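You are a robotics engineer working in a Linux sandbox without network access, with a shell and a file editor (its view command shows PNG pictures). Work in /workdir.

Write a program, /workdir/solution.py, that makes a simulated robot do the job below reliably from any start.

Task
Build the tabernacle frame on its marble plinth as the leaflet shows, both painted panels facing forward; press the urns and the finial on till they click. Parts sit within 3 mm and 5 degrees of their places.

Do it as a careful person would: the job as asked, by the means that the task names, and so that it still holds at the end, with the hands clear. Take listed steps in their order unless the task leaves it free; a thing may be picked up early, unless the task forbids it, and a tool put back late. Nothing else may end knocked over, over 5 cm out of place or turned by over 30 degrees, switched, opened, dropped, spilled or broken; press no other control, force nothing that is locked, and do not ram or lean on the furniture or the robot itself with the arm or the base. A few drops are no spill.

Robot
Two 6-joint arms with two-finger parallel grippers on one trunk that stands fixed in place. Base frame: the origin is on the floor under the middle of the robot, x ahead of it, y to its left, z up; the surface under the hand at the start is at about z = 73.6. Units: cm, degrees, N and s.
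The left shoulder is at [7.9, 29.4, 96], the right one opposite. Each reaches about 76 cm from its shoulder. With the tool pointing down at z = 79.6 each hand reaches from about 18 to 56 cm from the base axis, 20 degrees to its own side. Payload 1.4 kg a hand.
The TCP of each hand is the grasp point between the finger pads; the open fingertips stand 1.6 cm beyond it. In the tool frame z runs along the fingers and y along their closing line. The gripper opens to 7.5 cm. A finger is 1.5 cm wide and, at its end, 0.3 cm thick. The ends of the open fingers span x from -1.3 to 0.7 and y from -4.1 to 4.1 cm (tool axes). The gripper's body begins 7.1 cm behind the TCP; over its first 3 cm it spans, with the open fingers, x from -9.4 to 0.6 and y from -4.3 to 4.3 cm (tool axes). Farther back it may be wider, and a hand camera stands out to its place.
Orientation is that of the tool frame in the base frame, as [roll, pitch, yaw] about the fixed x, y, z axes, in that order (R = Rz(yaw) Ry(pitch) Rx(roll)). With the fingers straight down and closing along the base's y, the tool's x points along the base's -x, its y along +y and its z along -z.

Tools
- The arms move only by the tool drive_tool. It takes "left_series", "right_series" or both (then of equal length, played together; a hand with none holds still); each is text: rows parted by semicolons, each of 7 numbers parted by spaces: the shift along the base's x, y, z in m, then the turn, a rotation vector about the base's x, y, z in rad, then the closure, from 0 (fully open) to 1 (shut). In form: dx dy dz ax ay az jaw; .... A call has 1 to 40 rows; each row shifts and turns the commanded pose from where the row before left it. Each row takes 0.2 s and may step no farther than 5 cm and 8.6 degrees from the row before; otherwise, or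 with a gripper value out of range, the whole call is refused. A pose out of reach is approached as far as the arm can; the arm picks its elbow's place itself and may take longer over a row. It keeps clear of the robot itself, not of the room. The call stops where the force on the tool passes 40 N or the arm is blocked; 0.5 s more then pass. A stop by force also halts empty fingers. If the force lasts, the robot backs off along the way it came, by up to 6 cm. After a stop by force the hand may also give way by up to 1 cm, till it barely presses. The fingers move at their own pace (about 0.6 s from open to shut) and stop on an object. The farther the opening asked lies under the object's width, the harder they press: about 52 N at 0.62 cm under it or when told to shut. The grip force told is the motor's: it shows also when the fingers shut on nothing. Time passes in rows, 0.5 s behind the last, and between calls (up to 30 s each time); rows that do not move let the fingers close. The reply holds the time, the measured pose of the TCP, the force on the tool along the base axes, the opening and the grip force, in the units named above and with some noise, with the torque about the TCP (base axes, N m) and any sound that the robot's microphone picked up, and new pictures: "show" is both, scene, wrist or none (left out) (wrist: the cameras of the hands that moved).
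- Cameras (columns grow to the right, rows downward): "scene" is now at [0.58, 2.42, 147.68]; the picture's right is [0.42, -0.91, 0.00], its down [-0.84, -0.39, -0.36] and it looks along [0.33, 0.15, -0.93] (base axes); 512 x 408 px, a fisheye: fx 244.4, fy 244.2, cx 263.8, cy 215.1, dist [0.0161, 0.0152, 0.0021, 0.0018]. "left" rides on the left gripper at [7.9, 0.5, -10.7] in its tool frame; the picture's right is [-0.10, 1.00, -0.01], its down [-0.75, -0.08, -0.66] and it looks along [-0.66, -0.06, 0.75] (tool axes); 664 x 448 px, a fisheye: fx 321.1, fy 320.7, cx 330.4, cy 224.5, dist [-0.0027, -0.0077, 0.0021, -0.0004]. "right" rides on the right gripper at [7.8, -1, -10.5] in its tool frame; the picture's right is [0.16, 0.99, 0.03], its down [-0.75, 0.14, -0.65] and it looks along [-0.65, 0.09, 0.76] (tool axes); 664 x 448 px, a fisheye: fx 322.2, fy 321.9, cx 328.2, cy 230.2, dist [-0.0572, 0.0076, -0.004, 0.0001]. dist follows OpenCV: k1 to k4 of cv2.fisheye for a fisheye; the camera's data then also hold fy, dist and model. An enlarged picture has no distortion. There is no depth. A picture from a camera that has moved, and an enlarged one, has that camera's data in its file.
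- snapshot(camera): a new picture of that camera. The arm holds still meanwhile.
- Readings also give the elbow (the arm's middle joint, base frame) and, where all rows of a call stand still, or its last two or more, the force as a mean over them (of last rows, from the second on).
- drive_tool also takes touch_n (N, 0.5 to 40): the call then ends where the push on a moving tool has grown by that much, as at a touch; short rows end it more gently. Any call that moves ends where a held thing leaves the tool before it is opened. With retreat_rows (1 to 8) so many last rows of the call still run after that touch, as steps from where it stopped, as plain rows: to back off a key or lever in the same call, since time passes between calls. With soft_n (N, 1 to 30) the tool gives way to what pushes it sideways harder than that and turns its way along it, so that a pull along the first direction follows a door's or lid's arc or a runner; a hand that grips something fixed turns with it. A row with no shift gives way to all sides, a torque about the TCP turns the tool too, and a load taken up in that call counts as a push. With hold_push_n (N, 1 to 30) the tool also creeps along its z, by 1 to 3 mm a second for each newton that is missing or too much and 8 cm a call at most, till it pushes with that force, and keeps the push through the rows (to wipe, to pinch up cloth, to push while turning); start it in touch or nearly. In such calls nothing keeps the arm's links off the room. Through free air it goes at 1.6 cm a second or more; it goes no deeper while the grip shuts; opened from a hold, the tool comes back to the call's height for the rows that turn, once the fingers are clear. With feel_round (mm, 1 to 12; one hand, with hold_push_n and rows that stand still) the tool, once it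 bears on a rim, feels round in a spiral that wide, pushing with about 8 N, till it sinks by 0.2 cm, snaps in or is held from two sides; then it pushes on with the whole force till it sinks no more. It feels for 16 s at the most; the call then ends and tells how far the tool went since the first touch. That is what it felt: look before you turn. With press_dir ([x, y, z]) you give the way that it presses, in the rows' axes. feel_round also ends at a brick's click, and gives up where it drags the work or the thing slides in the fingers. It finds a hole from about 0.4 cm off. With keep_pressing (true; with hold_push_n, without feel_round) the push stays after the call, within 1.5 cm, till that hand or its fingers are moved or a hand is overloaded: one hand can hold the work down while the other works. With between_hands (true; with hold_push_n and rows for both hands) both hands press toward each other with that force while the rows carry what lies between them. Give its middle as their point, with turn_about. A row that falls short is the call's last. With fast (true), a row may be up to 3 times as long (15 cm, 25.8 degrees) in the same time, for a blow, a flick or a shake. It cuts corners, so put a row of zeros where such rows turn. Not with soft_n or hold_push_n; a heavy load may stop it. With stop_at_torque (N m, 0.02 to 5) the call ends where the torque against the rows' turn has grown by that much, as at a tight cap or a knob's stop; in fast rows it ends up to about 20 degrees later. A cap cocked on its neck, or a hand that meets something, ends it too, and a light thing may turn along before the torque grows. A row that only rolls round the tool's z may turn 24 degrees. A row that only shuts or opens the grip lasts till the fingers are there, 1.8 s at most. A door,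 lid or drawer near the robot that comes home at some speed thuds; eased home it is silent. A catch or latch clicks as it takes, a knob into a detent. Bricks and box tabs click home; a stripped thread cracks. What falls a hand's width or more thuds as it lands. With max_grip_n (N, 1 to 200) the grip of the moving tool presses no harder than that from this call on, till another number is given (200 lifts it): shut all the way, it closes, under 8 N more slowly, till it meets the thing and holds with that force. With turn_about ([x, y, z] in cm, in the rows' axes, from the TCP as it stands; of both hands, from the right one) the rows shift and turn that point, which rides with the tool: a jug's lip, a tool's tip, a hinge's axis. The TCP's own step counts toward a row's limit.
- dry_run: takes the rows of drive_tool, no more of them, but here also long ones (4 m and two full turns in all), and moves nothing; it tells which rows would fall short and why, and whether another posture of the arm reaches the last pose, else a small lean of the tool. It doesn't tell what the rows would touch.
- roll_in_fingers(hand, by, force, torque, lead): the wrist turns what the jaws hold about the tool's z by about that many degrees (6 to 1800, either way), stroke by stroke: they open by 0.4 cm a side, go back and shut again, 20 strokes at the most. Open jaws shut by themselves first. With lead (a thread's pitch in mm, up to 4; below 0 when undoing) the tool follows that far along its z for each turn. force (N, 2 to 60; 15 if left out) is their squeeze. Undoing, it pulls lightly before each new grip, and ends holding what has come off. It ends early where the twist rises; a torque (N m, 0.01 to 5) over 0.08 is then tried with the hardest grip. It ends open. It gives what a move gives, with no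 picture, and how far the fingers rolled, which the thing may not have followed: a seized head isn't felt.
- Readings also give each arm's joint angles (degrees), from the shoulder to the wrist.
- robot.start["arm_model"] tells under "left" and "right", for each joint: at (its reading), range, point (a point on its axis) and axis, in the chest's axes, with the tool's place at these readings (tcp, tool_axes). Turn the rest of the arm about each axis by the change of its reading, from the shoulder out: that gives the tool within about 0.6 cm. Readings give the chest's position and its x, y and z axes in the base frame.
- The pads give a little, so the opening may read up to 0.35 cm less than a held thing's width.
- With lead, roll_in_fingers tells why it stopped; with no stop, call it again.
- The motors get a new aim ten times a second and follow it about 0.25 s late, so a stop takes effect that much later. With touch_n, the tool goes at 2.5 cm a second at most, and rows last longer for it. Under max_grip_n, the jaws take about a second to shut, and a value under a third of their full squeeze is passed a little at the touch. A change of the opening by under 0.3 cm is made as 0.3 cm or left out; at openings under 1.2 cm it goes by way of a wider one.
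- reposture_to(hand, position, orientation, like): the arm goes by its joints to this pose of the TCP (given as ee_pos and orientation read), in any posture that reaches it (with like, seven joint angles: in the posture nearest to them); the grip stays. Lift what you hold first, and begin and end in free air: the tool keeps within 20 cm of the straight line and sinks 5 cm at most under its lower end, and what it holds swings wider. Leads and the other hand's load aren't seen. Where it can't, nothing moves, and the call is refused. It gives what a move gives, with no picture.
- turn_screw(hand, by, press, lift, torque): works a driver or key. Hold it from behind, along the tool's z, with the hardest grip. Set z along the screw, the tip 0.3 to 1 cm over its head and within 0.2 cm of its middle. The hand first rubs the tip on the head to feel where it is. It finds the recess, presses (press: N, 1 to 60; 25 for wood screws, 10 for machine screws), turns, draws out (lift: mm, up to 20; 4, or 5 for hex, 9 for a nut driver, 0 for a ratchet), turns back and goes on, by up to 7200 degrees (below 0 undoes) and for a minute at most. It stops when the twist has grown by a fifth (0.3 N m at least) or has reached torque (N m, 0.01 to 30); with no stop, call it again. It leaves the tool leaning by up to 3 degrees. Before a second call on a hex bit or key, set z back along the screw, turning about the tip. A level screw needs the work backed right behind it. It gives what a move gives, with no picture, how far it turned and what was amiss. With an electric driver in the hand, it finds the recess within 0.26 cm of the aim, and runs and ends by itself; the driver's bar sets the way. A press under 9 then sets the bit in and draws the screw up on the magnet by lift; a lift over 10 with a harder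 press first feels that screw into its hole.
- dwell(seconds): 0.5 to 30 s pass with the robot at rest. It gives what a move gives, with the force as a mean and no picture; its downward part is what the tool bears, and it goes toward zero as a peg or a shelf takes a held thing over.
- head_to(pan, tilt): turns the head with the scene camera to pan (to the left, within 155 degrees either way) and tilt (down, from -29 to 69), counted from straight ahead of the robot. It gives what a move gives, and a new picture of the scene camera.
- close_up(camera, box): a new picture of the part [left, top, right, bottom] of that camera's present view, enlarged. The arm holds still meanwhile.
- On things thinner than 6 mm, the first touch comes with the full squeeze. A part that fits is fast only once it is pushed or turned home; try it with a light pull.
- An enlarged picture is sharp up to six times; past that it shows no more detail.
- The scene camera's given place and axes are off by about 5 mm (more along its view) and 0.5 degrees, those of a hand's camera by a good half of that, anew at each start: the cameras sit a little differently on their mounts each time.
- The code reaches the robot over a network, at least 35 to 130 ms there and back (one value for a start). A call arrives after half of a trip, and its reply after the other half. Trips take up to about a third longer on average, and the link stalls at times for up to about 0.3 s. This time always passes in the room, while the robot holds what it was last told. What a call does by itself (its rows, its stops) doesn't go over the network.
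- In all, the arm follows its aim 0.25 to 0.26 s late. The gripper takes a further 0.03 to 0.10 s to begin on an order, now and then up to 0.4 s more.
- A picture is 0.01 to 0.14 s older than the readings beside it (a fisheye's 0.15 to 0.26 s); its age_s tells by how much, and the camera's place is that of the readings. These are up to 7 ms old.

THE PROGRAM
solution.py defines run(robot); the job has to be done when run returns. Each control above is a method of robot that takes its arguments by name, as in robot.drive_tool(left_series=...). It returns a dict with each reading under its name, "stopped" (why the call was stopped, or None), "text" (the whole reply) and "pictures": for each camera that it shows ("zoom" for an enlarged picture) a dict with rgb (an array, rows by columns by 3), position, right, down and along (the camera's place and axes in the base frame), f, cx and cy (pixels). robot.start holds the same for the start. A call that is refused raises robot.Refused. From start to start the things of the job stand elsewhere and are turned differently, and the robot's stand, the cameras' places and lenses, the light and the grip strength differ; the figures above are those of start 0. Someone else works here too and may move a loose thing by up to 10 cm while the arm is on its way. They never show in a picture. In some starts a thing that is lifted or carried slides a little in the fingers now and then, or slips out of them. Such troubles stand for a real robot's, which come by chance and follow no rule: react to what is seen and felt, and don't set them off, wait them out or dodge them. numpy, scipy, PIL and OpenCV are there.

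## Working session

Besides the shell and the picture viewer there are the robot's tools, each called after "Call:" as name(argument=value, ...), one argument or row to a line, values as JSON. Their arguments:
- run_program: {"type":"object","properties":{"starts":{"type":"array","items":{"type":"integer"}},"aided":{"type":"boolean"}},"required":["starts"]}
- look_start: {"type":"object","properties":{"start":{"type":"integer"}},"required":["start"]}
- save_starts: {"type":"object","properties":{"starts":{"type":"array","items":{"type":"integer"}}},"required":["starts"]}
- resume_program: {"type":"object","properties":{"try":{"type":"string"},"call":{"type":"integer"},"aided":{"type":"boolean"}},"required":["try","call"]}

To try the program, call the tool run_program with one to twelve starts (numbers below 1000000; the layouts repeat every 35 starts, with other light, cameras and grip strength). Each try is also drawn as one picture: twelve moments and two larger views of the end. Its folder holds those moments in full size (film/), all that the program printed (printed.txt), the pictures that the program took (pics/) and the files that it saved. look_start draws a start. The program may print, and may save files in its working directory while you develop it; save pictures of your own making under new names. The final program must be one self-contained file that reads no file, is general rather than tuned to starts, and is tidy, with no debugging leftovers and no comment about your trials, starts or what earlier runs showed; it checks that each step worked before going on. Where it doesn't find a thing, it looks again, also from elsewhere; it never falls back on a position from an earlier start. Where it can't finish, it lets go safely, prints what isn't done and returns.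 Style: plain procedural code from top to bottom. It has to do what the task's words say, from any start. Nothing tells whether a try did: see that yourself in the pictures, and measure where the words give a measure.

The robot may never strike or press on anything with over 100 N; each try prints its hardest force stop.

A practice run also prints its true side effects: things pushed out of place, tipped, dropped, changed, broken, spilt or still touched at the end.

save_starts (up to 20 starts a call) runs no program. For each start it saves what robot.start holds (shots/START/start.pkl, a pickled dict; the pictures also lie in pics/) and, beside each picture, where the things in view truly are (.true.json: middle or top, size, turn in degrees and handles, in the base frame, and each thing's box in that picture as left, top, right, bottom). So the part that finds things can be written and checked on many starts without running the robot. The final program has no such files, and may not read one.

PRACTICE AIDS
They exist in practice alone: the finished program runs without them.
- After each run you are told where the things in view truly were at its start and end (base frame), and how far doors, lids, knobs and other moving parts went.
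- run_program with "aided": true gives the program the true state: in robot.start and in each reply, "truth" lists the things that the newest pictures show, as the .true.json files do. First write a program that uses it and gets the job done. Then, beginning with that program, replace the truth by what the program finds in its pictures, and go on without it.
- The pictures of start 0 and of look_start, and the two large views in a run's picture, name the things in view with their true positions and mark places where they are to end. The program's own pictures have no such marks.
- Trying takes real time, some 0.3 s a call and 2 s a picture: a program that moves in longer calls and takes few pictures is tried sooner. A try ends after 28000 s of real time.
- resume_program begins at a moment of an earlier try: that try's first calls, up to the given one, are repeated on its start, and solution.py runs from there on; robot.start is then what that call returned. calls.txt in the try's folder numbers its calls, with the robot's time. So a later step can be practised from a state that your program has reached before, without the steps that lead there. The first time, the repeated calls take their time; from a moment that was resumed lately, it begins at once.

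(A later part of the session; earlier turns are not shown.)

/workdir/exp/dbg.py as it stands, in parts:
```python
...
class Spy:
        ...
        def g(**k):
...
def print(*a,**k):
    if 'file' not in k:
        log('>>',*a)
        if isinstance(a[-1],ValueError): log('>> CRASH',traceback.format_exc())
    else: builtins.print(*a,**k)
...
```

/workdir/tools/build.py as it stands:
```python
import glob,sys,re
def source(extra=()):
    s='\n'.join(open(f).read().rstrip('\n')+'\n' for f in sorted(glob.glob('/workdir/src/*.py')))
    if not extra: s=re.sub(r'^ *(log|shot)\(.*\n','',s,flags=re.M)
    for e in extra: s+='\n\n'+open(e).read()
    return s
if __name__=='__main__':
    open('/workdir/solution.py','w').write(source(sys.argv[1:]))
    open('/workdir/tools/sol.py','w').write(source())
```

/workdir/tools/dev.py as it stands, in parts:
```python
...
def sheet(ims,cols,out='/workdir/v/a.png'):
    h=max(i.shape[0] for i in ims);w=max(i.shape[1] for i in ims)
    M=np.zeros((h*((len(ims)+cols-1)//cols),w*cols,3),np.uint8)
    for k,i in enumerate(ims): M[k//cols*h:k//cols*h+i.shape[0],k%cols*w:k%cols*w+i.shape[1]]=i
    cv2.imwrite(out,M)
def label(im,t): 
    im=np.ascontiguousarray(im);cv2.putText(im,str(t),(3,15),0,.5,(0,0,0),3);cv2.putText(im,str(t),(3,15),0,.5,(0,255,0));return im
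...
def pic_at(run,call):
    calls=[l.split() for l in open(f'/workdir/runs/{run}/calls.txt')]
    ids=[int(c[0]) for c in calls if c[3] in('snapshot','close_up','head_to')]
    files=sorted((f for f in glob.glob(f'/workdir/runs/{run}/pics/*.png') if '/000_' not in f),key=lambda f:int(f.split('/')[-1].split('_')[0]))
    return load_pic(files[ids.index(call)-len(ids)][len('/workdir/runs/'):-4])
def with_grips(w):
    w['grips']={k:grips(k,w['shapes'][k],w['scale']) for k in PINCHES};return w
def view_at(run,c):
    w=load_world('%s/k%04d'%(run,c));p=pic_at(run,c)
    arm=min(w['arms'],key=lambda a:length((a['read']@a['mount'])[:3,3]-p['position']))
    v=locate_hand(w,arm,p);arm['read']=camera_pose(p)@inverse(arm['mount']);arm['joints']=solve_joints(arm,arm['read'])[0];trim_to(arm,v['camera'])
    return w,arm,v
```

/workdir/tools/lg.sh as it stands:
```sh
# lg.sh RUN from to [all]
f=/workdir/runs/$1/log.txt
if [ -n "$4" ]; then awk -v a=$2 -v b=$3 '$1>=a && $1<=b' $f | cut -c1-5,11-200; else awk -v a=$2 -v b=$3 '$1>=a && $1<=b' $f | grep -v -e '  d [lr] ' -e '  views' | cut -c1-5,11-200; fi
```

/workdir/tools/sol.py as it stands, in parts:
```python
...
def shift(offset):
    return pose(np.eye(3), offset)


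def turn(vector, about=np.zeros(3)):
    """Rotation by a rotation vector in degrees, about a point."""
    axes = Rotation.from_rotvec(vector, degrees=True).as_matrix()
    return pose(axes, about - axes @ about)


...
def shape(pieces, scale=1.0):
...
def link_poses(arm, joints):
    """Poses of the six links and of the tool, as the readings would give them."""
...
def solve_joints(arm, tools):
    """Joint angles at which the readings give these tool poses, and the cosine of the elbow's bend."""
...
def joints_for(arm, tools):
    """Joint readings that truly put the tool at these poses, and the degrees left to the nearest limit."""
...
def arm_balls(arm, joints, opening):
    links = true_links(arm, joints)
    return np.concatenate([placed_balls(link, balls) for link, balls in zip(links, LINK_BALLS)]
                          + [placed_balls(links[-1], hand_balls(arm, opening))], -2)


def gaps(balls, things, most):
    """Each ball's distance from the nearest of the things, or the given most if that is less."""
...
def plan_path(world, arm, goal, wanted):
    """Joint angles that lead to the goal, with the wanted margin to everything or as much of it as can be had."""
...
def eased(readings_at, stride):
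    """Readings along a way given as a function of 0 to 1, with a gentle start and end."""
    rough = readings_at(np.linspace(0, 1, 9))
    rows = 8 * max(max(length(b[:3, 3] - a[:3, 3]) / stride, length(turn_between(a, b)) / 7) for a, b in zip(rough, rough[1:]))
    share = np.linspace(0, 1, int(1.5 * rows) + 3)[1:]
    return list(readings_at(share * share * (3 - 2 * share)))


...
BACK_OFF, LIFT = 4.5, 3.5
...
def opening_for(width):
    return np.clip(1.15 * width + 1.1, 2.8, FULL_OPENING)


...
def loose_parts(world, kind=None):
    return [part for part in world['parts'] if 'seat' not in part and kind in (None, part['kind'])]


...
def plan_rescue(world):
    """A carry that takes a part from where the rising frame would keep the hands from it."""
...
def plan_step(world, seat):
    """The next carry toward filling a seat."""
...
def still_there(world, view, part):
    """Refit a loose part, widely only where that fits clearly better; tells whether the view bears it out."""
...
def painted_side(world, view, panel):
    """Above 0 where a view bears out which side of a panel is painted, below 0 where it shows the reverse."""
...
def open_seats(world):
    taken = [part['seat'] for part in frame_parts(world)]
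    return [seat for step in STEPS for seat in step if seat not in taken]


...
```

Call:
run_program(
  starts=[44,47,49,15,16,17,18,19],
  aided=true,
)

```text
start 44: the program ran to its end; ended at 942 s after 587 calls; force stops 0; side effects: none; picture: runs/032_start44/film.png
truly, at the start (base frame, cm): marble plinth middle [44.2, 8.5, 75.7], turned -168.0 degrees; blue pedestal middle [43.4, -7.3, 76.5], turned 152.0 degrees; column base middle [64.3, -8.0, 75.4], turned -128.0 degrees; red column middle [56.3, -15.1, 79.6], turned -116.0 degrees; column capital middle [32.7, -12.2, 74.1], turned 17.0 degrees; blue pedestal middle [45.8, -33.8, 76.5], turned -15.0 degrees; column base middle [38.9, -35.9, 75.4], turned 169.0 degrees; red column middle [55.6, -20.0, 79.6], turned -172.0 degrees; column capital middle [50.8, -9.0, 75.0], turned 76.0 degrees; blue apron panel middle [62.7, 12.0, 75.9], turned 93.0 degrees; gilt sill middle [38.0, 28.8, 74.8], turned 102.0 degrees; landscape panel middle [65.8, -19.8, 80.3], turned -37.0 degrees; blue frieze middle [47.9, 44.3, 76.1], turned -85.0 degrees; gilt cornice middle [56.4, 37.5, 75.1], turned 81.0 degrees; gilt pediment middle [68.4, 42.3, 76.3], turned -139.0 degrees; gilt urn middle [40.4, -25.1, 75.3], turned -18.0 degrees
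truly, at the end (base frame, cm): marble plinth middle [44.2, 8.5, 75.7], turned -168.0 degrees; column base middle [37.5, 7.1, 81.1], turned -64.0 degrees; red column middle [37.5, 7.1, 86.9], turned 52.0 degrees; gilt sill middle [44.3, 8.5, 79.4], turned -168.0 degrees; blue frieze middle [44.2, 8.5, 93.3], turned -169.0 degrees; gilt cornice middle [44.2, 8.5, 94.3], turned 11.0 degrees; gilt pediment middle [77.7, 41.4, 76.3], turned -140.0 degrees; gilt urn middle [40.4, -25.1, 75.3], turned -18.0 degrees; gilt urn middle [51.5, -28.5, 75.3], turned 9.0 degrees; red finial middle [37.2, -16.7, 75.2], turned 20.0 degrees

start 47: the program ran to its end; ended at 1307 s after 747 calls; force stops 0; side effects: none; picture: runs/032_start47/film.png
truly, at the start (base frame, cm): marble plinth middle [43.3, -8.3, 76.1], turned -103.0 degrees; blue pedestal middle [50.8, -22.2, 76.9], turned -120.0 degrees; column base middle [47.5, -29.1, 75.7], turned 31.0 degrees; red column middle [45.5, -35.8, 80.0], turned -24.0 degrees; column capital middle [33.7, -45.8, 75.3], turned 149.0 degrees; blue pedestal middle [21.7, -34.0, 76.4], turned -91.0 degrees; column base middle [55.4, -37.7, 75.7], turned -161.0 degrees; red column middle [44.8, -39.5, 80.0], turned 51.0 degrees; column capital middle [45.1, -48.5, 75.3], turned -2.0 degrees; blue apron panel middle [54.7, -10.3, 76.2], turned 83.0 degrees; gilt sill middle [30.6, -0.9, 75.1], turned -97.0 degrees; landscape panel middle [51.6, -42.1, 80.7], turned 4.0 degrees; blue frieze middle [41.5, 19.0, 76.5], turned 68.0 degrees; gilt cornice middle [50.8, 18.2, 75.4], turned 78.0 degrees; gilt pediment middle [35.2, 24.2, 76.7], turned -121.0 degrees; gilt urn middle [31.5, -25.6, 75.6], turned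 169.0 degrees
truly, at the end (base frame, cm): marble plinth middle [43.3, -8.3, 76.1], turned -103.0 degrees; red column middle [45.0, -1.5, 87.2], turned -180.0 degrees; column capital middle [41.8, -15.1, 91.1], turned -14.0 degrees; blue pedestal middle [41.7, -15.1, 78.7], turned 167.0 degrees; column base middle [41.8, -15.1, 81.5], turned -92.0 degrees; red column middle [41.8, -15.1, 87.2], turned 79.0 degrees; gilt sill middle [43.4, -8.3, 79.8], turned -103.0 degrees; landscape panel middle [43.3, -8.4, 85.7], turned -103.0 degrees; blue frieze middle [43.4, -8.3, 93.7], turned 77.0 degrees; gilt cornice middle [43.4, -8.3, 94.7], turned 76.0 degrees; gilt pediment middle [43.4, -8.4, 96.8], turned -103.0 degrees; gilt urn middle [41.7, -15.8, 96.4], turned -149.0 degrees; gilt urn middle [45.2, -0.8, 96.4], turned -178.0 degrees; red finial middle [43.4, -8.4, 99.5], turned 168.0 degrees

start 49: the program ran to its end; ended at 572 s after 341 calls; force stops 0; side effects: none; picture: runs/032_start49/film.png
truly, at the start (base frame, cm): marble plinth middle [41.8, 19.5, 76.7], turned -50.0 degrees; blue pedestal middle [35.4, 35.4, 77.6], turned 94.0 degrees; column base middle [28.5, 21.6, 76.4], turned 40.0 degrees; red column middle [47.2, 0.6, 80.8], turned 126.0 degrees; column capital middle [41.7, -21.7, 75.9], turned 72.0 degrees; blue pedestal middle [32.8, -10.5, 77.6], turned -126.0 degrees; column base middle [32.4, -21.6, 76.4], turned 96.0 degrees; red column middle [47.6, -5.0, 80.8], turned 71.0 degrees; column capital middle [34.2, 6.8, 75.9], turned -61.0 degrees; blue apron panel middle [55.0, 25.8, 76.9], turned 92.0 degrees; gilt sill middle [32.5, 51.6, 75.7], turned 90.0 degrees; landscape panel middle [57.7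, -6.5, 81.5], turned 147.0 degrees; blue frieze middle [38.5, 54.1, 77.1], turned 88.0 degrees; gilt cornice middle [46.7, 53.4, 76.0], turned 86.0 degrees; gilt pediment middle [57.4, 58.2, 77.3], turned 120.0 degrees; gilt urn middle [46.3, 5.6, 76.3], turned 79.0 degrees
truly, at the end (base frame, cm): marble plinth middle [41.8, 19.5, 76.7], turned -50.0 degrees; column base middle [37.3, 25.1, 82.3], turned 162.0 degrees; red column middle [37.3, 25.1, 88.3], turned -52.0 degrees; column capital middle [41.7, -21.7, 75.9], turned 72.0 degrees; blue pedestal middle [46.5, 14.0, 79.5], turned -51.0 degrees; column base middle [46.5, 13.9, 82.3], turned 143.0 degrees; red column middle [46.4, 13.9, 88.3], turned -56.0 degrees; column capital middle [34.2, 6.8, 75.9], turned -61.0 degrees; gilt sill middle [41.9, 19.5, 80.5], turned -51.0 degrees; landscape panel middle [60.7, -2.4, 76.7], turned 164.0 degrees; blue frieze middle [38.5, 54.1, 77.1], turned 88.0 degrees; gilt cornice middle [46.7, 53.4, 76.0], turned 86.0 degrees; gilt pediment middle [57.4, 58.2, 77.3], turned 120.0 degrees; gilt urn middle [46.0, 5.7, 76.3], turned 152.0 degrees; gilt urn middle [40.6, -6.3, 76.3], turned 161.0 degrees; red finial middle [24.8, 14.9, 75.3], turned 139.0 degrees

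start 15: the program ran to its end; ended at 1337 s after 759 calls; force stops 0; side effects: none; picture: runs/032_start15/film.png
truly, at the start (base frame, cm): marble plinth middle [43.2, 15.2, 76.3], turned -31.0 degrees; blue pedestal middle [39.8, -12.2, 77.1], turned -176.0 degrees; column base middle [60.6, -3.2, 75.9], turned -53.0 degrees; red column middle [56.3, -14.4, 80.3], turned 113.0 degrees; column capital middle [62.2, -31.2, 75.5], turned -178.0 degrees; blue pedestal middle [48.6, 1.9, 77.1], turned -66.0 degrees; column base middle [41.3, -0.7, 75.9], turned -46.0 degrees; red column middle [54.3, -23.1, 80.3], turned 119.0 degrees; column capital middle [34.8, -34.0, 75.5], turned 138.0 degrees; blue apron panel middle [63.3, 9.6, 76.4], turned 90.0 degrees; gilt sill middle [58.6, 34.8, 75.3], turned 108.0 degrees; landscape panel middle [63.0, -22.6, 80.9], turned 156.0 degrees; blue frieze middle [49.2, 34.7, 76.7], turned 100.0 degrees; gilt cornice middle [38.4, 46.9, 75.6], turned -73.0 degrees; gilt pediment middle [70.6, 38.1, 76.9], turned -151.0 degrees; gilt urn middle [35.8, -17.2, 75.9], turned -13.0 degrees
truly, at the end (base frame, cm): marble plinth middle [43.2, 15.2, 76.3], turned -31.0 degrees; column base middle [49.3, 11.5, 81.8], turned -30.0 degrees; red column middle [37.2, 18.8, 87.7], turned 150.0 degrees; column base middle [37.2, 18.9, 81.8], turned -41.0 degrees; red column middle [49.4, 11.5, 87.7], turned 140.0 degrees; gilt sill middle [43.3, 15.2, 80.0], turned -31.0 degrees; landscape panel middle [43.3, 15.1, 86.1], turned -31.0 degrees; blue frieze middle [43.3, 15.1, 94.3], turned -31.0 degrees; gilt cornice middle [43.3, 15.1, 95.3], turned 148.0 degrees; gilt pediment middle [43.4, 15.1, 97.5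], turned 149.0 degrees; gilt urn middle [50.1, 11.0, 97.1], turned -154.0 degrees; gilt urn middle [36.6, 19.2, 97.1], turned -150.0 degrees; red finial middle [43.4, 15.1, 100.2], turned -166.0 degrees

start 16: the program ran to its end; ended at 1682 s after 908 calls; force stops 0; side effects: none; picture: runs/032_start16/film.png
truly, at the start (base frame, cm): marble plinth middle [38.6, 3.8, 76.8], turned 83.0 degrees; blue pedestal middle [44.3, -31.3, 77.7], turned 46.0 degrees; column base middle [24.8, 5.9, 76.4], turned 76.0 degrees; red column middle [47.9, -16.1, 81.0], turned -128.0 degrees; column capital middle [48.3, -10.3, 76.0], turned 153.0 degrees; blue pedestal middle [33.0, -41.2, 77.7], turned 177.0 degrees; column base middle [28.3, -29.5, 76.4], turned 172.0 degrees; red column middle [48.3, -26.5, 81.0], turned 119.0 degrees; column capital middle [30.5, -4.9, 76.0], turned -81.0 degrees; blue apron panel middle [52.4, 10.3, 76.9], turned 124.0 degrees; gilt sill middle [27.6, 32.4, 75.8], turned 93.0 degrees; landscape panel middle [55.0, -21.9, 81.7], turned 145.0 degrees; blue frieze middle [34.3, 38.0, 77.2], turned 105.0 degrees; gilt cornice middle [42.2, 38.3, 76.1], turned 102.0 degrees; gilt pediment middle [49.1, 37.9, 77.4], turned -91.0 degrees; gilt urn middle [32.1, -19.6, 76.4], turned -129.0 degrees
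truly, at the end (base frame, cm): marble plinth middle [38.6, 3.8, 76.8], turned 83.0 degrees; column base middle [39.6, 11.3, 82.6], turned -165.0 degrees; red column middle [37.6, -3.6, 88.7], turned 41.0 degrees; column base middle [37.6, -3.6, 82.6], turned -58.0 degrees; red column middle [39.6, 11.3, 88.7], turned -168.0 degrees; gilt sill middle [38.6, 3.9, 80.7], turned 82.0 degrees; landscape panel middle [38.6, 3.8, 87.1], turned -98.0 degrees; blue frieze middle [38.7, 3.9, 95.7], turned 82.0 degrees; gilt cornice middle [38.7, 3.9, 96.7], turned 82.0 degrees; gilt pediment middle [38.7, 3.8, 99.1], turned 82.0 degrees; gilt urn middle [39.8, 12.1, 98.6], turned -172.0 degrees; gilt urn middle [37.6, -4.3, 98.6], turned -96.0 degrees; red finial middle [38.7, 3.8, 101.9], turned -84.0 degrees

start 17: the program ran to its end; ended at 725 s after 332 calls; force stops 0; side effects: none; picture: runs/032_start17/film.png
truly, at the start (base frame, cm): marble plinth middle [46.4, -1.3, 76.5], turned -64.0 degrees; blue pedestal middle [32.2, -34.1, 77.4], turned 23.0 degrees; column base middle [54.6, -40.4, 76.1], turned -53.0 degrees; red column middle [49.8, -22.4, 80.7], turned -108.0 degrees; column capital middle [40.9, -38.9, 75.7], turned 83.0 degrees; blue pedestal middle [64.5, -22.9, 77.4], turned 85.0 degrees; column base middle [55.7, 16.8, 76.1], turned 28.0 degrees; red column middle [48.8, -28.7, 80.7], turned 19.0 degrees; column capital middle [48.9, -17.9, 75.7], turned -37.0 degrees; blue apron panel middle [58.0, 2.2, 76.6], turned 72.0 degrees; gilt sill middle [36.2, 35.1, 75.5], turned -91.0 degrees; landscape panel middle [59.0, -30.1, 81.4], turned 47.0 degrees; blue frieze middle [64.0, 38.1, 76.9], turned -46.0 degrees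; gilt cornice middle [31.9, 5.1, 75.8], turned -85.0 degrees; gilt pediment middle [48.6, 40.1, 77.1], turned -85.0 degrees; gilt urn middle [40.7, -30.0, 76.1], turned -172.0 degrees
truly, at the end (base frame, cm): marble plinth middle [46.4, -1.3, 76.5], turned -64.0 degrees; blue pedestal middle [43.1, 5.4, 79.3], turned -63.0 degrees; column base middle [54.6, -40.4, 76.1], turned -53.0 degrees; red column middle [49.8, -22.4, 80.7], turned -108.0 degrees; column capital middle [40.9, -38.9, 75.7], turned 83.0 degrees; blue pedestal middle [52.5, -8.9, 79.8], turned 95.0 degrees; column base middle [55.7, 16.8, 76.1], turned 28.0 degrees; red column middle [48.8, -28.7, 80.7], turned 19.0 degrees; column capital middle [48.9, -17.9, 75.7], turned -37.0 degrees; blue apron panel middle [46.4, -1.3, 78.0], turned -64.0 degrees; gilt sill middle [36.2, 35.1, 75.5], turned -91.0 degrees; landscape panel middle [59.0, -30.1, 81.4], turned 47.0 degrees; blue frieze middle [64.0, 38.1, 76.9], turned -46.0 degrees; gilt cornice middle [31.9, 5.1, 75.8], turned -85.0 degrees; gilt pediment middle [48.6, 40.1, 77.1], turned -85.0 degrees; gilt urn middle [40.7, -30.0, 76.1], turned -172.0 degrees

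start 18: the program ran to its end; ended at 1223 s after 698 calls; force stops 0; side effects: none; picture: runs/032_start18/film.png
truly, at the start (base frame, cm): marble plinth middle [39.7, 6.5, 76.8], turned -84.0 degrees; blue pedestal middle [33.4, -2.2, 77.7], turned 14.0 degrees; column base middle [46.0, -20.5, 76.5], turned 32.0 degrees; red column middle [41.6, -21.6, 80.9], turned -133.0 degrees; column capital middle [24.6, -15.2, 76.0], turned -139.0 degrees; blue pedestal middle [34.1, -19.0, 77.7], turned -27.0 degrees; column base middle [24.1, -1.9, 76.5], turned 139.0 degrees; red column middle [39.2, -27.2, 80.9], turned -87.0 degrees; column capital middle [56.1, -26.3, 76.0], turned -102.0 degrees; blue apron panel middle [51.2, 6.4, 77.0], turned 85.0 degrees; gilt sill middle [28.6, 14.2, 75.8], turned 97.0 degrees; landscape panel middle [46.6, -26.4, 81.6], turned -146.0 degrees; blue frieze middle [40.7, 41.1, 77.2], turned -90.0 degrees; gilt cornice middle [47.3, 33.5, 76.1], turned 82.0 degrees; gilt pediment middle [55.8, 38.0, 77.4], turned -73.0 degrees; gilt urn middle [20.7, -24.2, 76.4], turned -111.0 degrees
truly, at the end (base frame, cm): marble plinth middle [39.7, 6.5, 76.8], turned -84.0 degrees; column base middle [40.5, -0.8, 82.5], turned 57.0 degrees; red column middle [38.9, 13.7, 88.5], turned -116.0 degrees; column base middle [38.9, 13.8, 82.5], turned 117.0 degrees; red column middle [40.5, -0.8, 88.5], turned 101.0 degrees; gilt sill middle [39.7, 6.5, 80.7], turned 96.0 degrees; landscape panel middle [39.7, 6.5, 86.9], turned -84.0 degrees; blue frieze middle [39.6, 6.5, 95.3], turned 96.0 degrees; gilt cornice middle [39.6, 6.5, 96.3], turned -84.0 degrees; gilt pediment middle [39.6, 6.5, 98.6], turned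 -84.0 degrees; gilt urn middle [38.7, 14.6, 98.2], turned -145.0 degrees; gilt urn middle [40.5, -1.5, 98.2], turned -83.0 degrees; red finial middle [39.6, 6.5, 101.4], turned 143.0 degrees

start 19: the program ran to its end; ended at 1325 s after 724 calls; force stops 0; side effects: none; picture: runs/032_start19/film.png
truly, at the start (base frame, cm): marble plinth middle [28.7, 4.4, 75.8], turned -87.0 degrees; blue pedestal middle [36.8, -43.6, 76.6], turned 169.0 degrees; column base middle [40.1, -19.4, 75.4], turned -53.0 degrees; red column middle [40.1, -24.5, 79.7], turned 1.0 degrees; column capital middle [54.2, -36.5, 75.0], turned 108.0 degrees; blue pedestal middle [45.1, -19.4, 76.6], turned 79.0 degrees; column base middle [31.7, -12.6, 75.4], turned 22.0 degrees; red column middle [40.9, -32.1, 79.7], turned 105.0 degrees; column capital middle [44.4, 9.8, 75.0], turned -124.0 degrees; blue apron panel middle [49.9, 1.9, 75.9], turned 87.0 degrees; gilt sill middle [28.1, 29.6, 74.8], turned 98.0 degrees; landscape panel middle [49.3, -27.6, 80.4], turned 154.0 degrees; blue frieze middle [35.8, 29.3, 76.2], turned 87.0 degrees; gilt cornice middle [45.9, 28.8, 75.1], turned 80.0 degrees; gilt pediment middle [54.7, 35.4, 76.4], turned -97.0 degrees; gilt urn middle [21.4, -12.8, 75.4], turned 81.0 degrees
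truly, at the end (base frame, cm): marble plinth middle [28.7, 4.4, 75.8], turned -87.0 degrees; column base middle [28.4, 11.4, 81.2], turned -135.0 degrees; red column middle [29.1, -2.5, 86.9], turned 48.0 degrees; red column middle [28.4, 11.4, 86.9], turned 95.0 degrees; gilt sill middle [28.7, 4.4, 79.5], turned -87.0 degrees; landscape panel middle [28.7, 4.4, 85.4], turned -87.0 degrees; gilt cornice middle [28.8, 4.5, 94.4], turned 93.0 degrees; gilt pediment middle [28.8, 4.5, 96.5], turned 93.0 degrees; gilt urn middle [29.1, -3.2, 96.1], turned -57.0 degrees; gilt urn middle [28.4, 12.2, 96.1], turned 95.0 degrees; red finial middle [28.8, 4.5, 99.2], turned -102.0 degrees
```

```bash
cd /workdir && python tools/sum.py 032
```

```text
032_start15: {12 miss } apron/l
   [54 Setback: the left arm was stopped in row 7 (left hand): the held thing left the tool; the commanded pose is] {68 miss } apron/l(83 m0.92 s0.9) pedes/l* pedes/l* sill/l base/l base/r~ colum/r colum/r +lands/r lands/l*** capit/r capit/r friez/l corni/l~* pedim/l~*~ +finia/r(568 m0.95 s0.3) finia/r <612 snap> P15 urn/r <652 snap> P15 urn/r(667 m0.48 s0.1)(669 m0.37 s0.0)
   [670 Setback: the urn has turned in the fingers](673 m0.29 s0.7)(676 m0.26 s0.2) {692 miss } urn/r**~ <745 snap> P15 {759 miss }
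   [759 The frame is built.] 
  END 759 1544s open []
032_start16: {12 miss urn} {51 miss urn} {53 miss } +capit/l +apron/l apron/r pedes/r**~**~ pedes/r sill/l {221 miss } sill/l(234 m1.02 s0.4) base/l
   [285 Setback: the base does not sit right] {295 miss } base/l(307 m0.87 s0.4) base/r colum/r colum/r**~*~*~~*~*~*~* lands/r capit/l capit/r friez/l corni/l pedim/l finia/r <713 snap> P18 urn/r********
   [796 Setback: the urn does not go onto its seat] {821 miss } urn/r~ <854 snap> P15 urn/r <894 snap> P15 {908 miss }
   [908 The frame is built.] 
  END 908 1872s open []
032_start17: {12 miss } +finia/r +apron/r apron/l pedes/r pedes/rp(160 m0.65 s0.7)(162 m0.69 s0.0)(164 m0.64 s0.0)~(173 m0.61 s0.8)*(175 m0.63 s0.0)~~
   [188 Setback: the pedestal has fallen off] {199 miss pedestal} {201 miss pedestal} {202 miss pedestal} {204 miss pedestal} {207 miss pedestal} {209 miss pedestal} {212 miss pedestal}
   [212 Setback: the pedestal is not in sight] {222 miss pedestal} {224 miss pedestal} {225 miss pedestal} {228 miss pedestal} {231 miss pedestal} {234 miss pedestal} {237 miss pedestal}
   [237 Setback: the pedestal is not in sight] {247 miss pedestal} {249 miss pedestal} {250 miss pedestal} {252 miss pedestal} {255 miss pedestal} {257 miss pedestal} {259 miss pedestal}
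   [259 Setback: the pedestal is not in sight] {269 miss pedestal} {271 miss pedestal} {272 miss pedestal} {274 miss pedestal} {277 miss pedestal} {280 miss pedestal} {283 miss pedestal}
   [283 Setback: the pedestal is not in sight] {293 miss pedestal} {295 miss pedestal} {296 miss pedestal} {298 miss pedestal} {301 miss pedestal} {304 miss pedestal} {306 miss pedestal}
   [306 Setback: the pedestal is not in sight] {316 miss pedestal} {318 miss pedestal} {319 miss pedestal} {322 miss pedestal} {325 miss pedestal} {328 miss pedestal} {331 miss pedestal}
   [331 Setback: the pedestal is not in sight]
   [332 Not done: the pedestal is not in place; the sill is not in place; the base is not in place; the base is not] 
  END 332  570s open [('pedestal', 7.5, 2, 1.2), ('sill', 0, 5, 2), ('base', -7.5, 6.2, 0.8), ('base', 7.
032_start18: {12 miss capital} {47 miss capital} {49 miss } +finia/l apron/l pedes/l pedes/r* sill/l base/l base/r {234 miss } base/r colum/r colum/r lands/r** capit/l capit/r** friez/l corni/l pedim/l finia/l <604 snap> P18 urn/r <642 snap> P18 urn/r <684 snap> P18 {698 miss }
   [698 The frame is built.] 
  END 698 1405s open []
032_start19: {12 miss plinth} {48 miss plinth} {50 miss plinth} {53 miss plinth} {56 miss plinth} {59 miss plinth} {63 miss plinth} {67 miss } apron/l pedes/r***~ pedes/r sill/l base/r base/r colum/r colum/r lands/r** capit/l~*~* capit/r friez/l corni/l
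   [502 Setback: the left arm was stopped in row 4 (left hand): the held thing left the tool; the commanded pose is] {516 miss } corni/l pedim/l finia/r <625 snap> P15 urn/l <668 snap> P12 urn/r <710 snap> P15 {724 miss }
   [724 The frame is built.] 
  END 724 1450s open []
032_start44: {12 miss landscape} {48 miss landscape} {50 miss landscape} {53 miss landscape} {56 miss } apron/l pedes/l***~ pedes/r sill/l base/r~ base/r colum/r colum/r +lands/r lands/l capit/l capit/l friez/l {448 miss pediment}
   [448 Setback: a part is not where it was] {458 miss } friez/l corni/l
   [532 Setback: no hand can bring the pediment to its seat] {542 miss }
   [542 Setback: no hand can bring the pediment to its seat] {551 miss }
   [551 Setback: no hand can bring the pediment to its seat] {560 miss }
   [560 Setback: no hand can bring the pediment to its seat] {569 miss }
   [569 Setback: no hand can bring the pediment to its seat] {578 miss }
   [578 Setback: no hand can bring the pediment to its seat] {587 miss }
   [587 Setback: no hand can bring the pediment to its seat]
   [587 Not done: the pediment is not in place; the finial is not in place; the urn is not in place; the urn is not] 
  END 587  974s open [('pediment', 0, 21.8, 0.8), ('finial', 0, 25.4, 0.9), ('urn', -8.3, 21.8, 0.9), ('u
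032_start47: {12 miss urn} {47 miss urn} {49 miss } apron/r~ pedes/r***~ pedes/r sill/r base/r base/rp(258 m0.67 s0.0) colum/r colum/r +lands/r lands/r capit/r****** capit/r friez/r corni/l pedim/r finia/r <638 snap> P9 urn/r~ <688 snap> P18 urn/r(706 m0.65 s0.0)~ <733 snap> P18 {747 miss }
   [747 The frame is built.] 
  END 747 1529s open []
032_start49: {12 miss } apron/l pedes/l pedes/l~ sill/l base/l base/l colum/l colum/l +lands/r {283 miss landscape}
   [283 Setback: a part is not where it was] {293 miss }
   [295 Setback: no hand can bring the landscape to its seat] {305 miss }
   [305 Setback: no hand can bring the landscape to its seat] {314 miss }
   [314 Setback: no hand can bring the landscape to its seat] {323 miss }
   [323 Setback: no hand can bring the landscape to its seat] {332 miss }
   [332 Setback: no hand can bring the landscape to its seat] {341 miss }
   [341 Setback: no hand can bring the landscape to its seat]
   [341 Not done: the landscape is not in place; the capital is not in place; the capital is not in place; the frie] 
  END 341  602s open [('landscape', 0, 5.4, 0.8), ('capital', -7.5, 17, 2.5), ('capital', 7.5, 17, 2.5),
```

```bash
cd /workdir && bash tools/lg.sh 032_start49 268 296 all; ls runs/032_start49 | grep -e '^o02[6-9]' ; ls runs/032_start49/pics | tail -70 | head -30; cat runs/032_start49/printed.txt | head; ls runs/032_start49 | grep -v -e '^[okw]0'
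```

```text
 268        d l F 13 [-0.01  0.03 -0.02] miss [ 0.12  0.02 -0.09] 0.0 [1. 0. 2.] [ 6. 36. 87. 56. 60. 88.] 
 269    look left [ 6. 36. 86. 56. 60. 88.] m0.93 d0.07 a0.11
 270    views [array([  0.92, 167.17]), array([  0.92, 141.88])] [0.92 0.89] 2 [-0. -0.  0.]
 270    held column m0.92 [ 0. -0. -0.] [-0. -0.  0.] w 1.77
 270      hov [0. 0. 0.] [ 0.05 -0.12 -0.12] [-0.2  0.3 -0.3] sight 82
 271        d l T 8 [-0.03 -0.01 -1.17] miss [-0.08 -0.01  0.08] 0.2 [-1.  0.  1.] [ 6. 37. 88. 54. 60. 88.] 
 271      low 0.07 [-0.01 -0.12  0.14] [-0.1  0.1 -0.2] [-1.  0.  1.]
 272        d l T 5 [-0.   -0.   -0.47] miss [-0.06  0.    0.45] 0.2 [-1.  0.  3.] [ 6. 37. 88. 53. 60. 88.] 
 272      low -0.40 [ 0.01 -0.12  0.04] [-0.2  0.1 -0.2] [-1.  0.  3.]
 273        d l F 4 [-0.06  0.    0.45] miss [-0.01  0.02  0.02] 0.0 [1. 0. 1.] [ 6. 37. 88. 54. 60. 88.] 
 274        d l F 3 [0. 0. 0.] miss [-0.03 -0.03 -0.14] 0.1 [2. 0. 1.] [ 6. 37. 89. 53. 60. 88.] 
 275        d l F 8 [0.29 2.32 3.84] miss [-0.26 -0.13 -0.53] 0.9 [-1. -1. -2.] [ 3. 35. 83. 63. 60. 85.] 
 276    look left [ 3. 35. 83. 63. 60. 84.] m0.90 d0.15 a0.15
 277     seen [ 0.93  0.7  -0.   -0.02] [ 0.   -0.05  0.01] [ 0.07 -0.12  0.  ] 2
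 277  dump landscape
 278        d l F 39 [-18.96   8.24  44.16] miss [0.37 0.01 0.21] 0.6 [-1. -1.  1.] [ 14. -34.  73.  51.  88.   0.] 
 279        d r F 32 [ 21.97   3.44 -48.62] miss [-0.03  0.06  0.33] 0.6 [1. 1. 1.] [ -0.  28. 145. -63.  41. -83.] 
 280    look right [ -0.  28. 145. -63.  41. -83.] m0.75 d0.20 a0.21
 280  == landscape 18 right False w1.0 tilt 50 50
 282        d r F 44 [ 5.61 15.76  1.65] miss [-0.07 -0.25 -0.09] 0.3 [-4. -3. -1.] [ 37.  51.  58.  48. 134.  60.] 
 283    look right [ 37.  51.  58.  48. 134.  60.] m0.55 d0.00 a0.00
 283    find ['landscape'] [] missing ['landscape']
 283  >> Setback: a part is not where it was
 284        d r F 24 [-27.62 -19.    46.64] miss [ 0.13  0.19 -0.11] 0.4 [ 0. -2.  2.] [ 18. -35.  75.  50.  93.   0.] 
 293    find ['landscape'] [('landscape', 0.6, 90)] missing []
 293  dump landscape
 294        d l F 34 [ 28.32 -26.72 -52.4 ] miss [-0.25  0.09  0.41] 0.9 [-2.  4. -1.] [ 46.  67.  47.  43. 122. -82.] 
 295    look left [ 46.  67.  47.  43. 122. -82.] m0.79 d0.10 a0.07
 295  >> Setback: no hand can bring the landscape to its seat
 296        d l F 34 [-28.44  26.62  51.78] miss [ 0.1   0.23 -0.1 ] 1.1 [-1. -2.  4.] [ 15. -35.  75.  50.  90.  -1.] 
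o0261_column.jpg
o0261_column_s.jpg
o0264_column.jpg
o0264_column_s.jpg
o0267_column.jpg
o0267_column_s.jpg
o0270_column.jpg
o0270_column_s.jpg
o0277_after.jpg
o0277_after_s.jpg
o0283_find.jpg
o0293_find.jpg
344_zoom.json
344_zoom.png
345_zoom.json
345_zoom.png
346_zoom.json
346_zoom.png
347_zoom.json
347_zoom.png
348_zoom.json
348_zoom.png
349_zoom.json
349_zoom.png
350_zoom.json
350_zoom.png
351_zoom.json
351_zoom.png
352_zoom.json
352_zoom.png
353_zoom.json
353_zoom.png
354_zoom.json
354_zoom.png
355_zoom.json
355_zoom.png
356_zoom.json
356_zoom.png
357_zoom.json
357_zoom.png
358_zoom.json
358_zoom.png
calls.txt
film
film.png
log.txt
pics
printed.txt
solution.py
survey.pkl
```

```bash
cd /workdir && cat tools/dev.py | head -80
```

```text
import sys,pickle,os,time,json,glob; sys.path.insert(0,'/workdir/tools')
import build; open('/workdir/tools/sol.py','w').write(build.source())
from sol import *
import sol,lay
np.set_printoptions(precision=2,suppress=True,linewidth=200)
KIND={'marble plinth':'plinth','blue pedestal':'pedestal','column base':'base','red column':'column','column capital':'capital','blue apron panel':'apron','gilt sill':'sill','landscape panel':'landscape','blue frieze':'frieze','gilt cornice':'cornice','gilt pediment':'pediment','gilt urn':'urn','red finial':'finial'}
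SC=np.load('/workdir/v/scales.npy')*.9955
PIECES=kit_pieces()
def true_things(truth,s):
    out=[]
    for t in truth:
        if t['tilt'] or t['name'] not in KIND: continue
        k=KIND[t['name']];sh=shape(PIECES[k],SC[s%35])
        out.append(dict(kind=k,shape=sh,pose=shift(t['centre'][:2]+[t['foot_top_z'][0]])@turn(t['yaw']*Z)))
    return out
def rgb_of(view):
    return np.clip(view['rgb']-30,0,255).astype(np.uint8)
def draw(view,things,occ,sc=1):
    im=cv2.resize(rgb_of(view)[...,::-1],None,fx=sc,fy=sc,interpolation=cv2.INTER_CUBIC)
    for t in things:
        p,_,w,_=seen_contour(view,t,occ)
        for u,k in zip(project(view,p),w): cv2.circle(im,tuple(np.round(((u+.5)*sc-.5)*8).astype(int)),4,(0,255,0) if k>.5 else (255,0,255),-1,cv2.LINE_AA,3)
    return im
def sheet(ims,cols,out='/workdir/v/a.png'):
    h=max(i.shape[0] for i in ims);w=max(i.shape[1] for i in ims)
    M=np.zeros((h*((len(ims)+cols-1)//cols),w*cols,3),np.uint8)
    for k,i in enumerate(ims): M[k//cols*h:k//cols*h+i.shape[0],k%cols*w:k%cols*w+i.shape[1]]=i
    cv2.imwrite(out,M)
def label(im,t): 
    im=np.ascontiguousarray(im);cv2.putText(im,str(t),(3,15),0,.5,(0,0,0),3);cv2.putText(im,str(t),(3,15),0,.5,(0,255,0));return im
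def load_world(path):
    w=pickle.load(open('/workdir/runs/'+path+'.pkl','rb'))[0];furnish(w);return w
def load_pic(path):
    p=json.load(open('/workdir/runs/'+path+'.json'));p['rgb']=cv2.imread('/workdir/runs/'+path+'.png')[...,::-1];return p
def pic_at(run,call):
    calls=[l.split() for l in open(f'/workdir/runs/{run}/calls.txt')]
    ids=[int(c[0]) for c in calls if c[3] in('snapshot','close_up','head_to')]
    files=sorted((f for f in glob.glob(f'/workdir/runs/{run}/pics/*.png') if '/000_' not in f),key=lambda f:int(f.split('/')[-1].split('_')[0]))
    return load_pic(files[ids.index(call)-len(ids)][len('/workdir/runs/'):-4])
def with_grips(w):
    w['grips']={k:grips(k,w['shapes'][k],w['scale']) for k in PINCHES};return w
def view_at(run,c):
    w=load_world('%s/k%04d'%(run,c));p=pic_at(run,c)
    arm=min(w['arms'],key=lambda a:length((a['read']@a['mount'])[:3,3]-p['position']))
    v=locate_hand(w,arm,p);arm['read']=camera_pose(p)@inverse(arm['mount']);arm['joints']=solve_joints(arm,arm['read'])[0];trim_to(arm,v['camera'])
    return w,arm,v
```

```bash
cd /workdir/tools && cat > pics.py <<'EOF'
# pics.py RUN_startS call... : raw pictures side by side
from dev import *
run=sys.argv[1];ims=[]
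for c in sys.argv[2:]:
    p=pic_at(run,int(c));im=p['rgb'][...,::-1]
    if p.get('dist'): im=im[::-1,::-1]
    if im.shape[0]>450: im=cv2.resize(im,None,fx=448/im.shape[0],fy=448/im.shape[0],interpolation=cv2.INTER_AREA)
    ims.append(label(im,c))
sheet(ims,min(len(ims),int(os.environ.get('C',2))))
EOF
python pics.py 032_start49 280 283 295; sed -n 279,285p ../runs/032_start49/calls.txt | cut -c1-200; python - <<'EOF'
import pickle
for k in ('k0276','k0280','k0283','k0295'):
    w,t,c=pickle.load(open('/workdir/runs/032_start49/%s.pkl'%k,'rb'))
    print(k,[(x['name'],x['centre'],x['yaw'],x['tilt']) for x in t if 'lands' in x['name'] or 'urn' in x['name']])
EOF
```

```text
279 524.1 s drive_tool
280 524.2 s snapshot
281 534.3 s drive_tool
282 535.7 s drive_tool
283 535.8 s snapshot
284 543.2 s drive_tool
285 543.2 s close_up
k0276 [('landscape panel', [57.7, -6.5, 81.5], 147.0, 0), ('gilt urn', [46.0, 5.7, 76.3], 152.0, 86)]
k0280 [('landscape panel', [57.7, -6.5, 81.5], 147.0, 0), ('gilt urn', [46.0, 5.7, 76.3], 152.0, 86)]
k0283 [('landscape panel', [60.7, -2.4, 76.7], 164.0, 90), ('gilt urn', [46.0, 5.7, 76.3], 152.0, 86)]
k0295 [('landscape panel', [60.7, -2.4, 76.7], 164.0, 90), ('gilt urn', [46.0, 5.7, 76.3], 152.0, 86)]
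```

View /workdir/v/a.png

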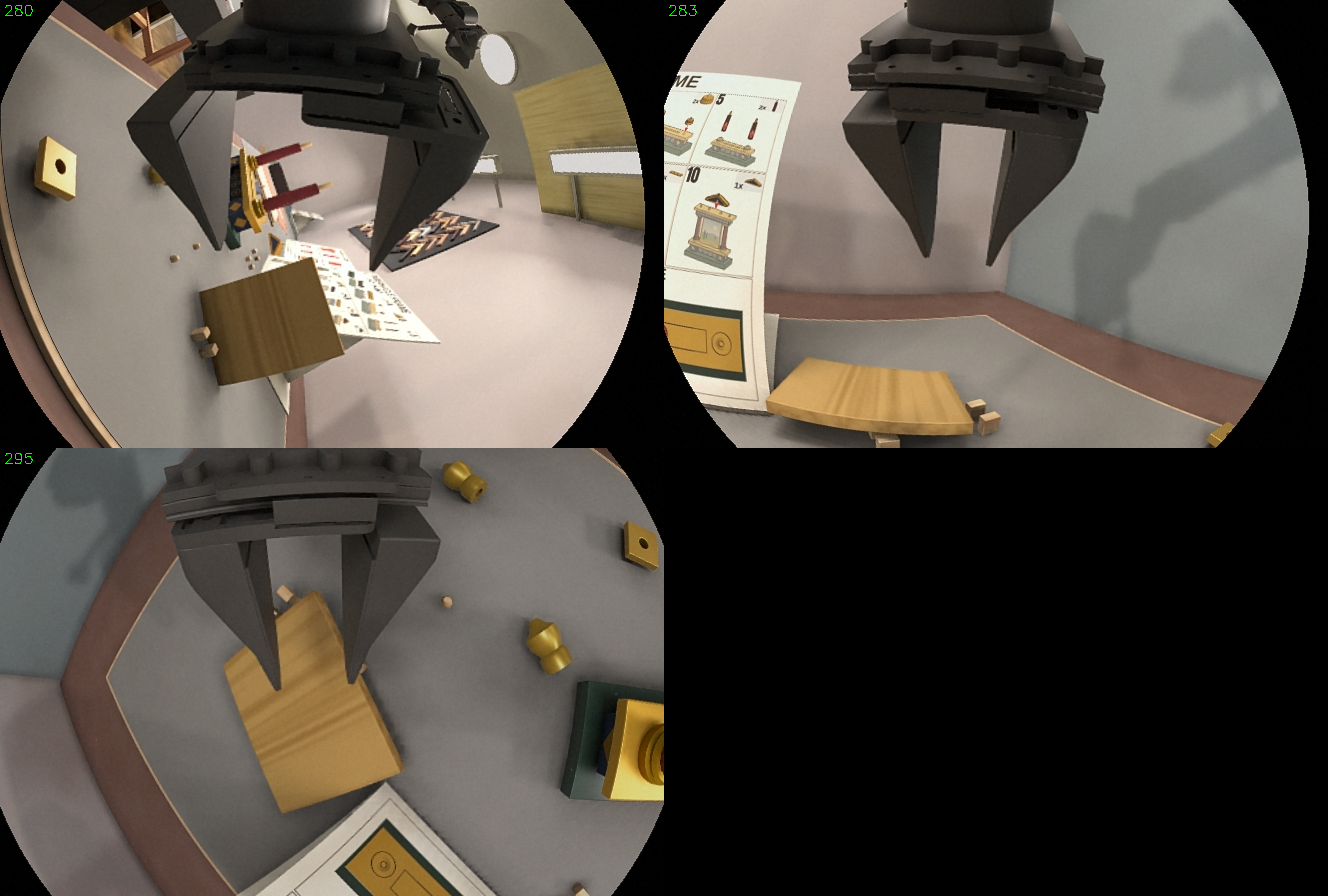

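```bash
cd /workdir/tools && cat > /tmp/t.py <<'EOF'
from dev import *
w,arm,v=view_at('032_start49',280);with_grips(w)
panel=loose_parts(w,'landscape')[0]
votes=painted_side(w,v,panel);print(votes)
panel['pose'] = panel['pose'] @ turn(180 * (votes < 0) * Z)
panel['faced']=still_there(w,v,panel)
mv=plan_rescue(w) or plan_step(w,open_seats(w)[0])
arm['opening']=opening_for(mv['width']);arm['trim']=np.eye(4)
goal=joints_for(arm,mv['tool']@shift(-BACK_OFF*Z))[0]
path=plan_path(w,arm,goal,1.5)
print(np.array(path))
for a,b in zip(path,path[1:]):
    rs=eased(lambda share: link_poses(arm, a + share[:, None] * (b - a))[-1],4.4)
    q=solve_joints(arm,np.array(rs))[0]
    B=arm_balls(arm,q,7.5);g=gaps(B,[panel],10)
    for k in range(len(q)): print(q[k].round(),'%.1f'%g[k].min(),g[k].argmin(),B.shape[1],rs[k][:3,3].round(1))
    print()
EOF
PYTHONPATH=. python /tmp/t.py
```

```text
Traceback (most recent call last):
  File "/tmp/t.py", line 1, in <module>
    from dev import *
  File "/workdir/tools/dev.py", line 3, in <module>
    from sol import *
  File "/workdir/tools/sol.py", line 8, in <module>
    import cv2
ModuleNotFoundError: No module named 'cv2'
```

```bash
cd /workdir/tools && echo $PYTHONPATH; cp /tmp/t.py t.py && python t.py
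```

```text
-48.0
[[ -0.16  27.95 145.34 -62.73  41.04 -83.23]
 [ 13.84  32.34 121.86 -35.92  45.83 -37.75]
 [ 28.54  41.33  88.74  15.87  95.38  19.5 ]
 [ 36.72  51.74  56.48  49.15 134.44  60.42]]
[  0.  28. 145. -62.  41. -82.] 10.0 0 125 [ 49.4 -20.3  87.5]
[  1.  28. 144. -61.  41. -80.] 10.0 0 125 [ 49.7 -19.7  87.3]
[  2.  29. 142. -59.  42. -76.] 10.0 0 125 [ 50.1 -18.9  87. ]
[  3.  29. 139. -56.  42. -71.] 10.0 0 125 [ 50.5 -17.8  86.7]
[  5.  30. 137. -53.  43. -66.] 9.3 60 125 [ 50.9 -16.5  86.4]
[  7.  30. 134. -49.  43. -60.] 7.9 60 125 [ 51.2 -15.1  86.1]
[  9.  31. 131. -46.  44. -55.] 6.5 60 125 [ 51.4 -13.6  85.9]
[ 10.  31. 128. -43.  45. -50.] 5.2 60 125 [ 51.6 -12.2  85.8]
[ 12.  32. 126. -40.  45. -45.] 4.1 60 125 [ 51.6 -10.9  85.7]
[ 13.  32. 124. -38.  45. -41.] 3.2 60 125 [51.6 -9.8 85.7]
[ 14.  32. 122. -36.  46. -39.] 2.7 60 125 [51.5 -9.1 85.8]
[ 14.  32. 122. -36.  46. -38.] 2.5 60 125 [51.5 -8.9 85.8]

[ 14.  32. 122. -36.  46. -37.] 2.4 60 125 [51.5 -8.8 85.7]
[ 14.  33. 121. -34.  47. -36.] 2.3 60 125 [51.7 -8.7 85.5]
[ 15.  33. 120. -32.  49. -34.] 2.2 60 125 [51.8 -8.5 85.2]
[ 16.  33. 118. -30.  51. -31.] 2.1 60 125 [52.1 -8.3 84.8]
[ 16.  34. 116. -27.  54. -28.] 1.9 60 125 [52.3 -8.1 84.4]
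[ 17.  34. 114. -24.  58. -24.] 1.8 60 125 [52.5 -7.8 83.9]
[ 18.  35. 112. -20.  61. -20.] 1.8 60 125 [52.6 -7.5 83.5]
[ 19.  36. 109. -16.  65. -16.] 1.8 60 125 [52.7 -7.1 83.1]
[ 21.  36. 107. -12.  69. -11.] 1.9 60 125 [52.7 -6.8 82.8]
[ 22.  37. 104.  -8.  73.  -7.] 2.0 60 125 [52.7 -6.5 82.5]
[ 23.  38. 101.  -4.  76.  -2.] 2.2 60 125 [52.6 -6.2 82.3]
[24. 39. 99. -0. 80.  2.] 2.1 53 125 [52.5 -6.  82.2]
[25. 39. 97.  4. 84.  6.] 2.0 53 125 [52.4 -5.8 82.1]
[26. 40. 94.  7. 87. 10.] 1.9 53 125 [52.3 -5.6 82.1]
[27. 40. 93. 10. 90. 13.] 1.9 53 125 [52.1 -5.4 82.2]
[28. 41. 91. 12. 92. 16.] 1.9 53 125 [52.  -5.3 82.2]
[28. 41. 90. 14. 94. 18.] 2.0 53 125 [51.9 -5.3 82.3]
[28. 41. 89. 15. 95. 19.] 2.0 53 125 [51.9 -5.2 82.4]
[29. 41. 89. 16. 95. 19.] 2.0 53 125 [51.8 -5.2 82.4]

[29. 42. 88. 17. 96. 20.] 2.0 53 125 [51.9 -5.2 82.5]
[29. 42. 86. 18. 98. 23.] 2.0 48 125 [52.2 -5.1 82.7]
[ 30.  43.  84.  21. 101.  26.] 1.9 48 125 [52.5 -5.  83.1]
[ 31.  44.  80.  24. 106.  30.] 1.9 48 125 [52.9 -4.9 83.6]
[ 32.  45.  77.  28. 110.  35.] 2.1 45 125 [53.3 -4.8 84.2]
[ 33.  47.  73.  33. 115.  40.] 2.3 39 125 [53.7 -4.8 85. ]
[ 34.  48.  69.  37. 120.  45.] 2.5 43 125 [54.  -4.7 85.9]
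[ 35.  49.  65.  41. 124.  50.] 2.8 43 125 [54.3 -4.7 86.9]
[ 35.  50.  62.  44. 128.  54.] 3.0 39 125 [54.6 -4.7 87.8]
[ 36.  51.  59.  47. 132.  57.] 3.2 31 125 [54.7 -4.7 88.6]
[ 37.  52.  57.  48. 134.  60.] 3.3 23 125 [54.9 -4.7 89.1]
[ 37.  52.  56.  49. 134.  60.] 3.3 23 125 [54.9 -4.7 89.3]
```

```bash
cd /workdir/tools && cat why.py why2.py | head -60; ls ../runs/032_start44/w05*; bash lg.sh 032_start44 440 462
```

```text
# why.py RUN/wNNNN kind : pick/goal table summary + crop
from dev import *
for a in sys.argv[1:]:
    path,kind=a.split(':')
    w=with_grips(load_world(path));w.setdefault('failures',[])
    seat=[s for s in open_seats(w) if s[0]==kind][0]
    for p in loose_parts(w,kind):
        c,t=pick_table(w,p);print(path,kind,middle_of(p),'axis',p['pose'][:3,2],'beyond',beyond_mat(w,middle_of(p)),'pick',np.isfinite(c).sum(1),c.min(1))
        g=shift(SLIDE.get(kind,0)*Z)@seat_pose(w,seat)
        c2,t2=grip_table(w,p,g,w['grips'][kind]);print('  goal',g[:3,3],np.isfinite(c2).sum(1),c2.min(1),'both',(c+c2).min(1))
        print('  near',[(o['kind'],'seat' in o,middle_of(o).round(1)) for o in w['parts'] if o is not p and gaps(table(middle_of(p),0),[o],9)[0]<8])
from dev import *
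import sol
path,kind,idx=sys.argv[1].split(':')
w=with_grips(load_world(path));p=loose_parts(w,kind)[int(idx)]
print(p['pose'],[a['foot'] for a in w['arms']],[a['errors'][:6] for a in w['arms']],w['arms'][1]['limits'].T)
def tc(arm,tools,opening,things,floor):
    hand=hand_balls(arm,opening)
    af=(tools[:, 2, :3] @ hand[:, :3].T + tools[:, 2, 3:] - 1.2 * hand[:, 3]).min(1) > floor
    u=np.flatnonzero(af&(tools[:,2,2]<.2)&(abs(tools[:,2,1])<.6));n0=len(u)
    u=u[joints_for(arm,tools[u])[1]>2];n1=len(u)
    q,room=joints_for(arm,approaches(tools[u]));wr=wrist_reach(arm,q).min(1);room=room.min(1)
    print(arm['name'],'op %.1f'%opening,len(tools),n0,n1,(room>2).sum(),((room>2)&(wr>7.5)).sum())
    k=(room>2)&(wr>7.5);u,q=u[k],q[k]
    if len(u):
        b=arm_balls(arm,q.reshape(-1,6),opening);ap=arm_gaps(arm,b,things,1.8)-np.clip(.25*b[:,3:,3],.1,.6)/2
        ap=ap.reshape(len(u),5,-1);le=ap.min((1,2))
        for i in np.argsort(-le)[:4]:
            a,j=np.unravel_index(ap[i].argmin(),ap[i].shape);print('   %.2f'%le[i],a,j+3,b.reshape(len(u),5,-1,4)[i,a,j+3],q[i,0].round(),tools[u[i],:3,2])
    return np.full(len(tools),np.inf)
sol.tool_costs=tc
pick_table(w,p)
../runs/032_start44/w0532.pkl
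../runs/032_start44/w0542.pkl
../runs/032_start44/w0551.pkl
../runs/032_start44/w0560.pkl
../runs/032_start44/w0569.pkl
../runs/032_start44/w0578.pkl
../runs/032_start44/w0587.pkl
 440    held capital m0.81 [-0. -0. -0.] [-0.  0. -0.] w 2.71
 440      hov [0. 0. 0.] [-0.06 -0.    0.08] [-0.   0.3 -0.2] sight 7
 441      low 0.43 [-0.09  0.09  0.35] [ 0.   0.3 -0.3] [ 1. -1.  1.]
 442      low 0.00 [-0.06  0.    0.1 ] [-0.1  0.1 -0.3] [ 1. -0.  2.]
 446    look left [35. 22. 78. 69. 94. 45.] m0.81 d0.09 a0.17
 446     seen [0.88 0.14 0.27 0.42] [-0.01  0.02 -0.01] [-0.04  0.13 -0.41] 1
 446  dump frieze
 446  == frieze 8 left True w3.5 tilt 20 20
 448    look left [-16.  39.  89.  44. 107.  76.] m0.65 d0.15 a0.14
 448    find ['pediment'] [] missing ['pediment']
 448  >> Setback: a part is not where it was
 458    find ['pediment'] [('pediment', 0.76, 0)] missing []
 458  dump frieze
 458  == frieze 12 left True w3.5 tilt 10 10
 460    look left [-13.  40.  89.  46.  97.  80.] m0.87 d0.20 a0.29
 462    look left [-14.  45.  92.  39.  97.  80.] m0.98 d0.13 a0.09
```

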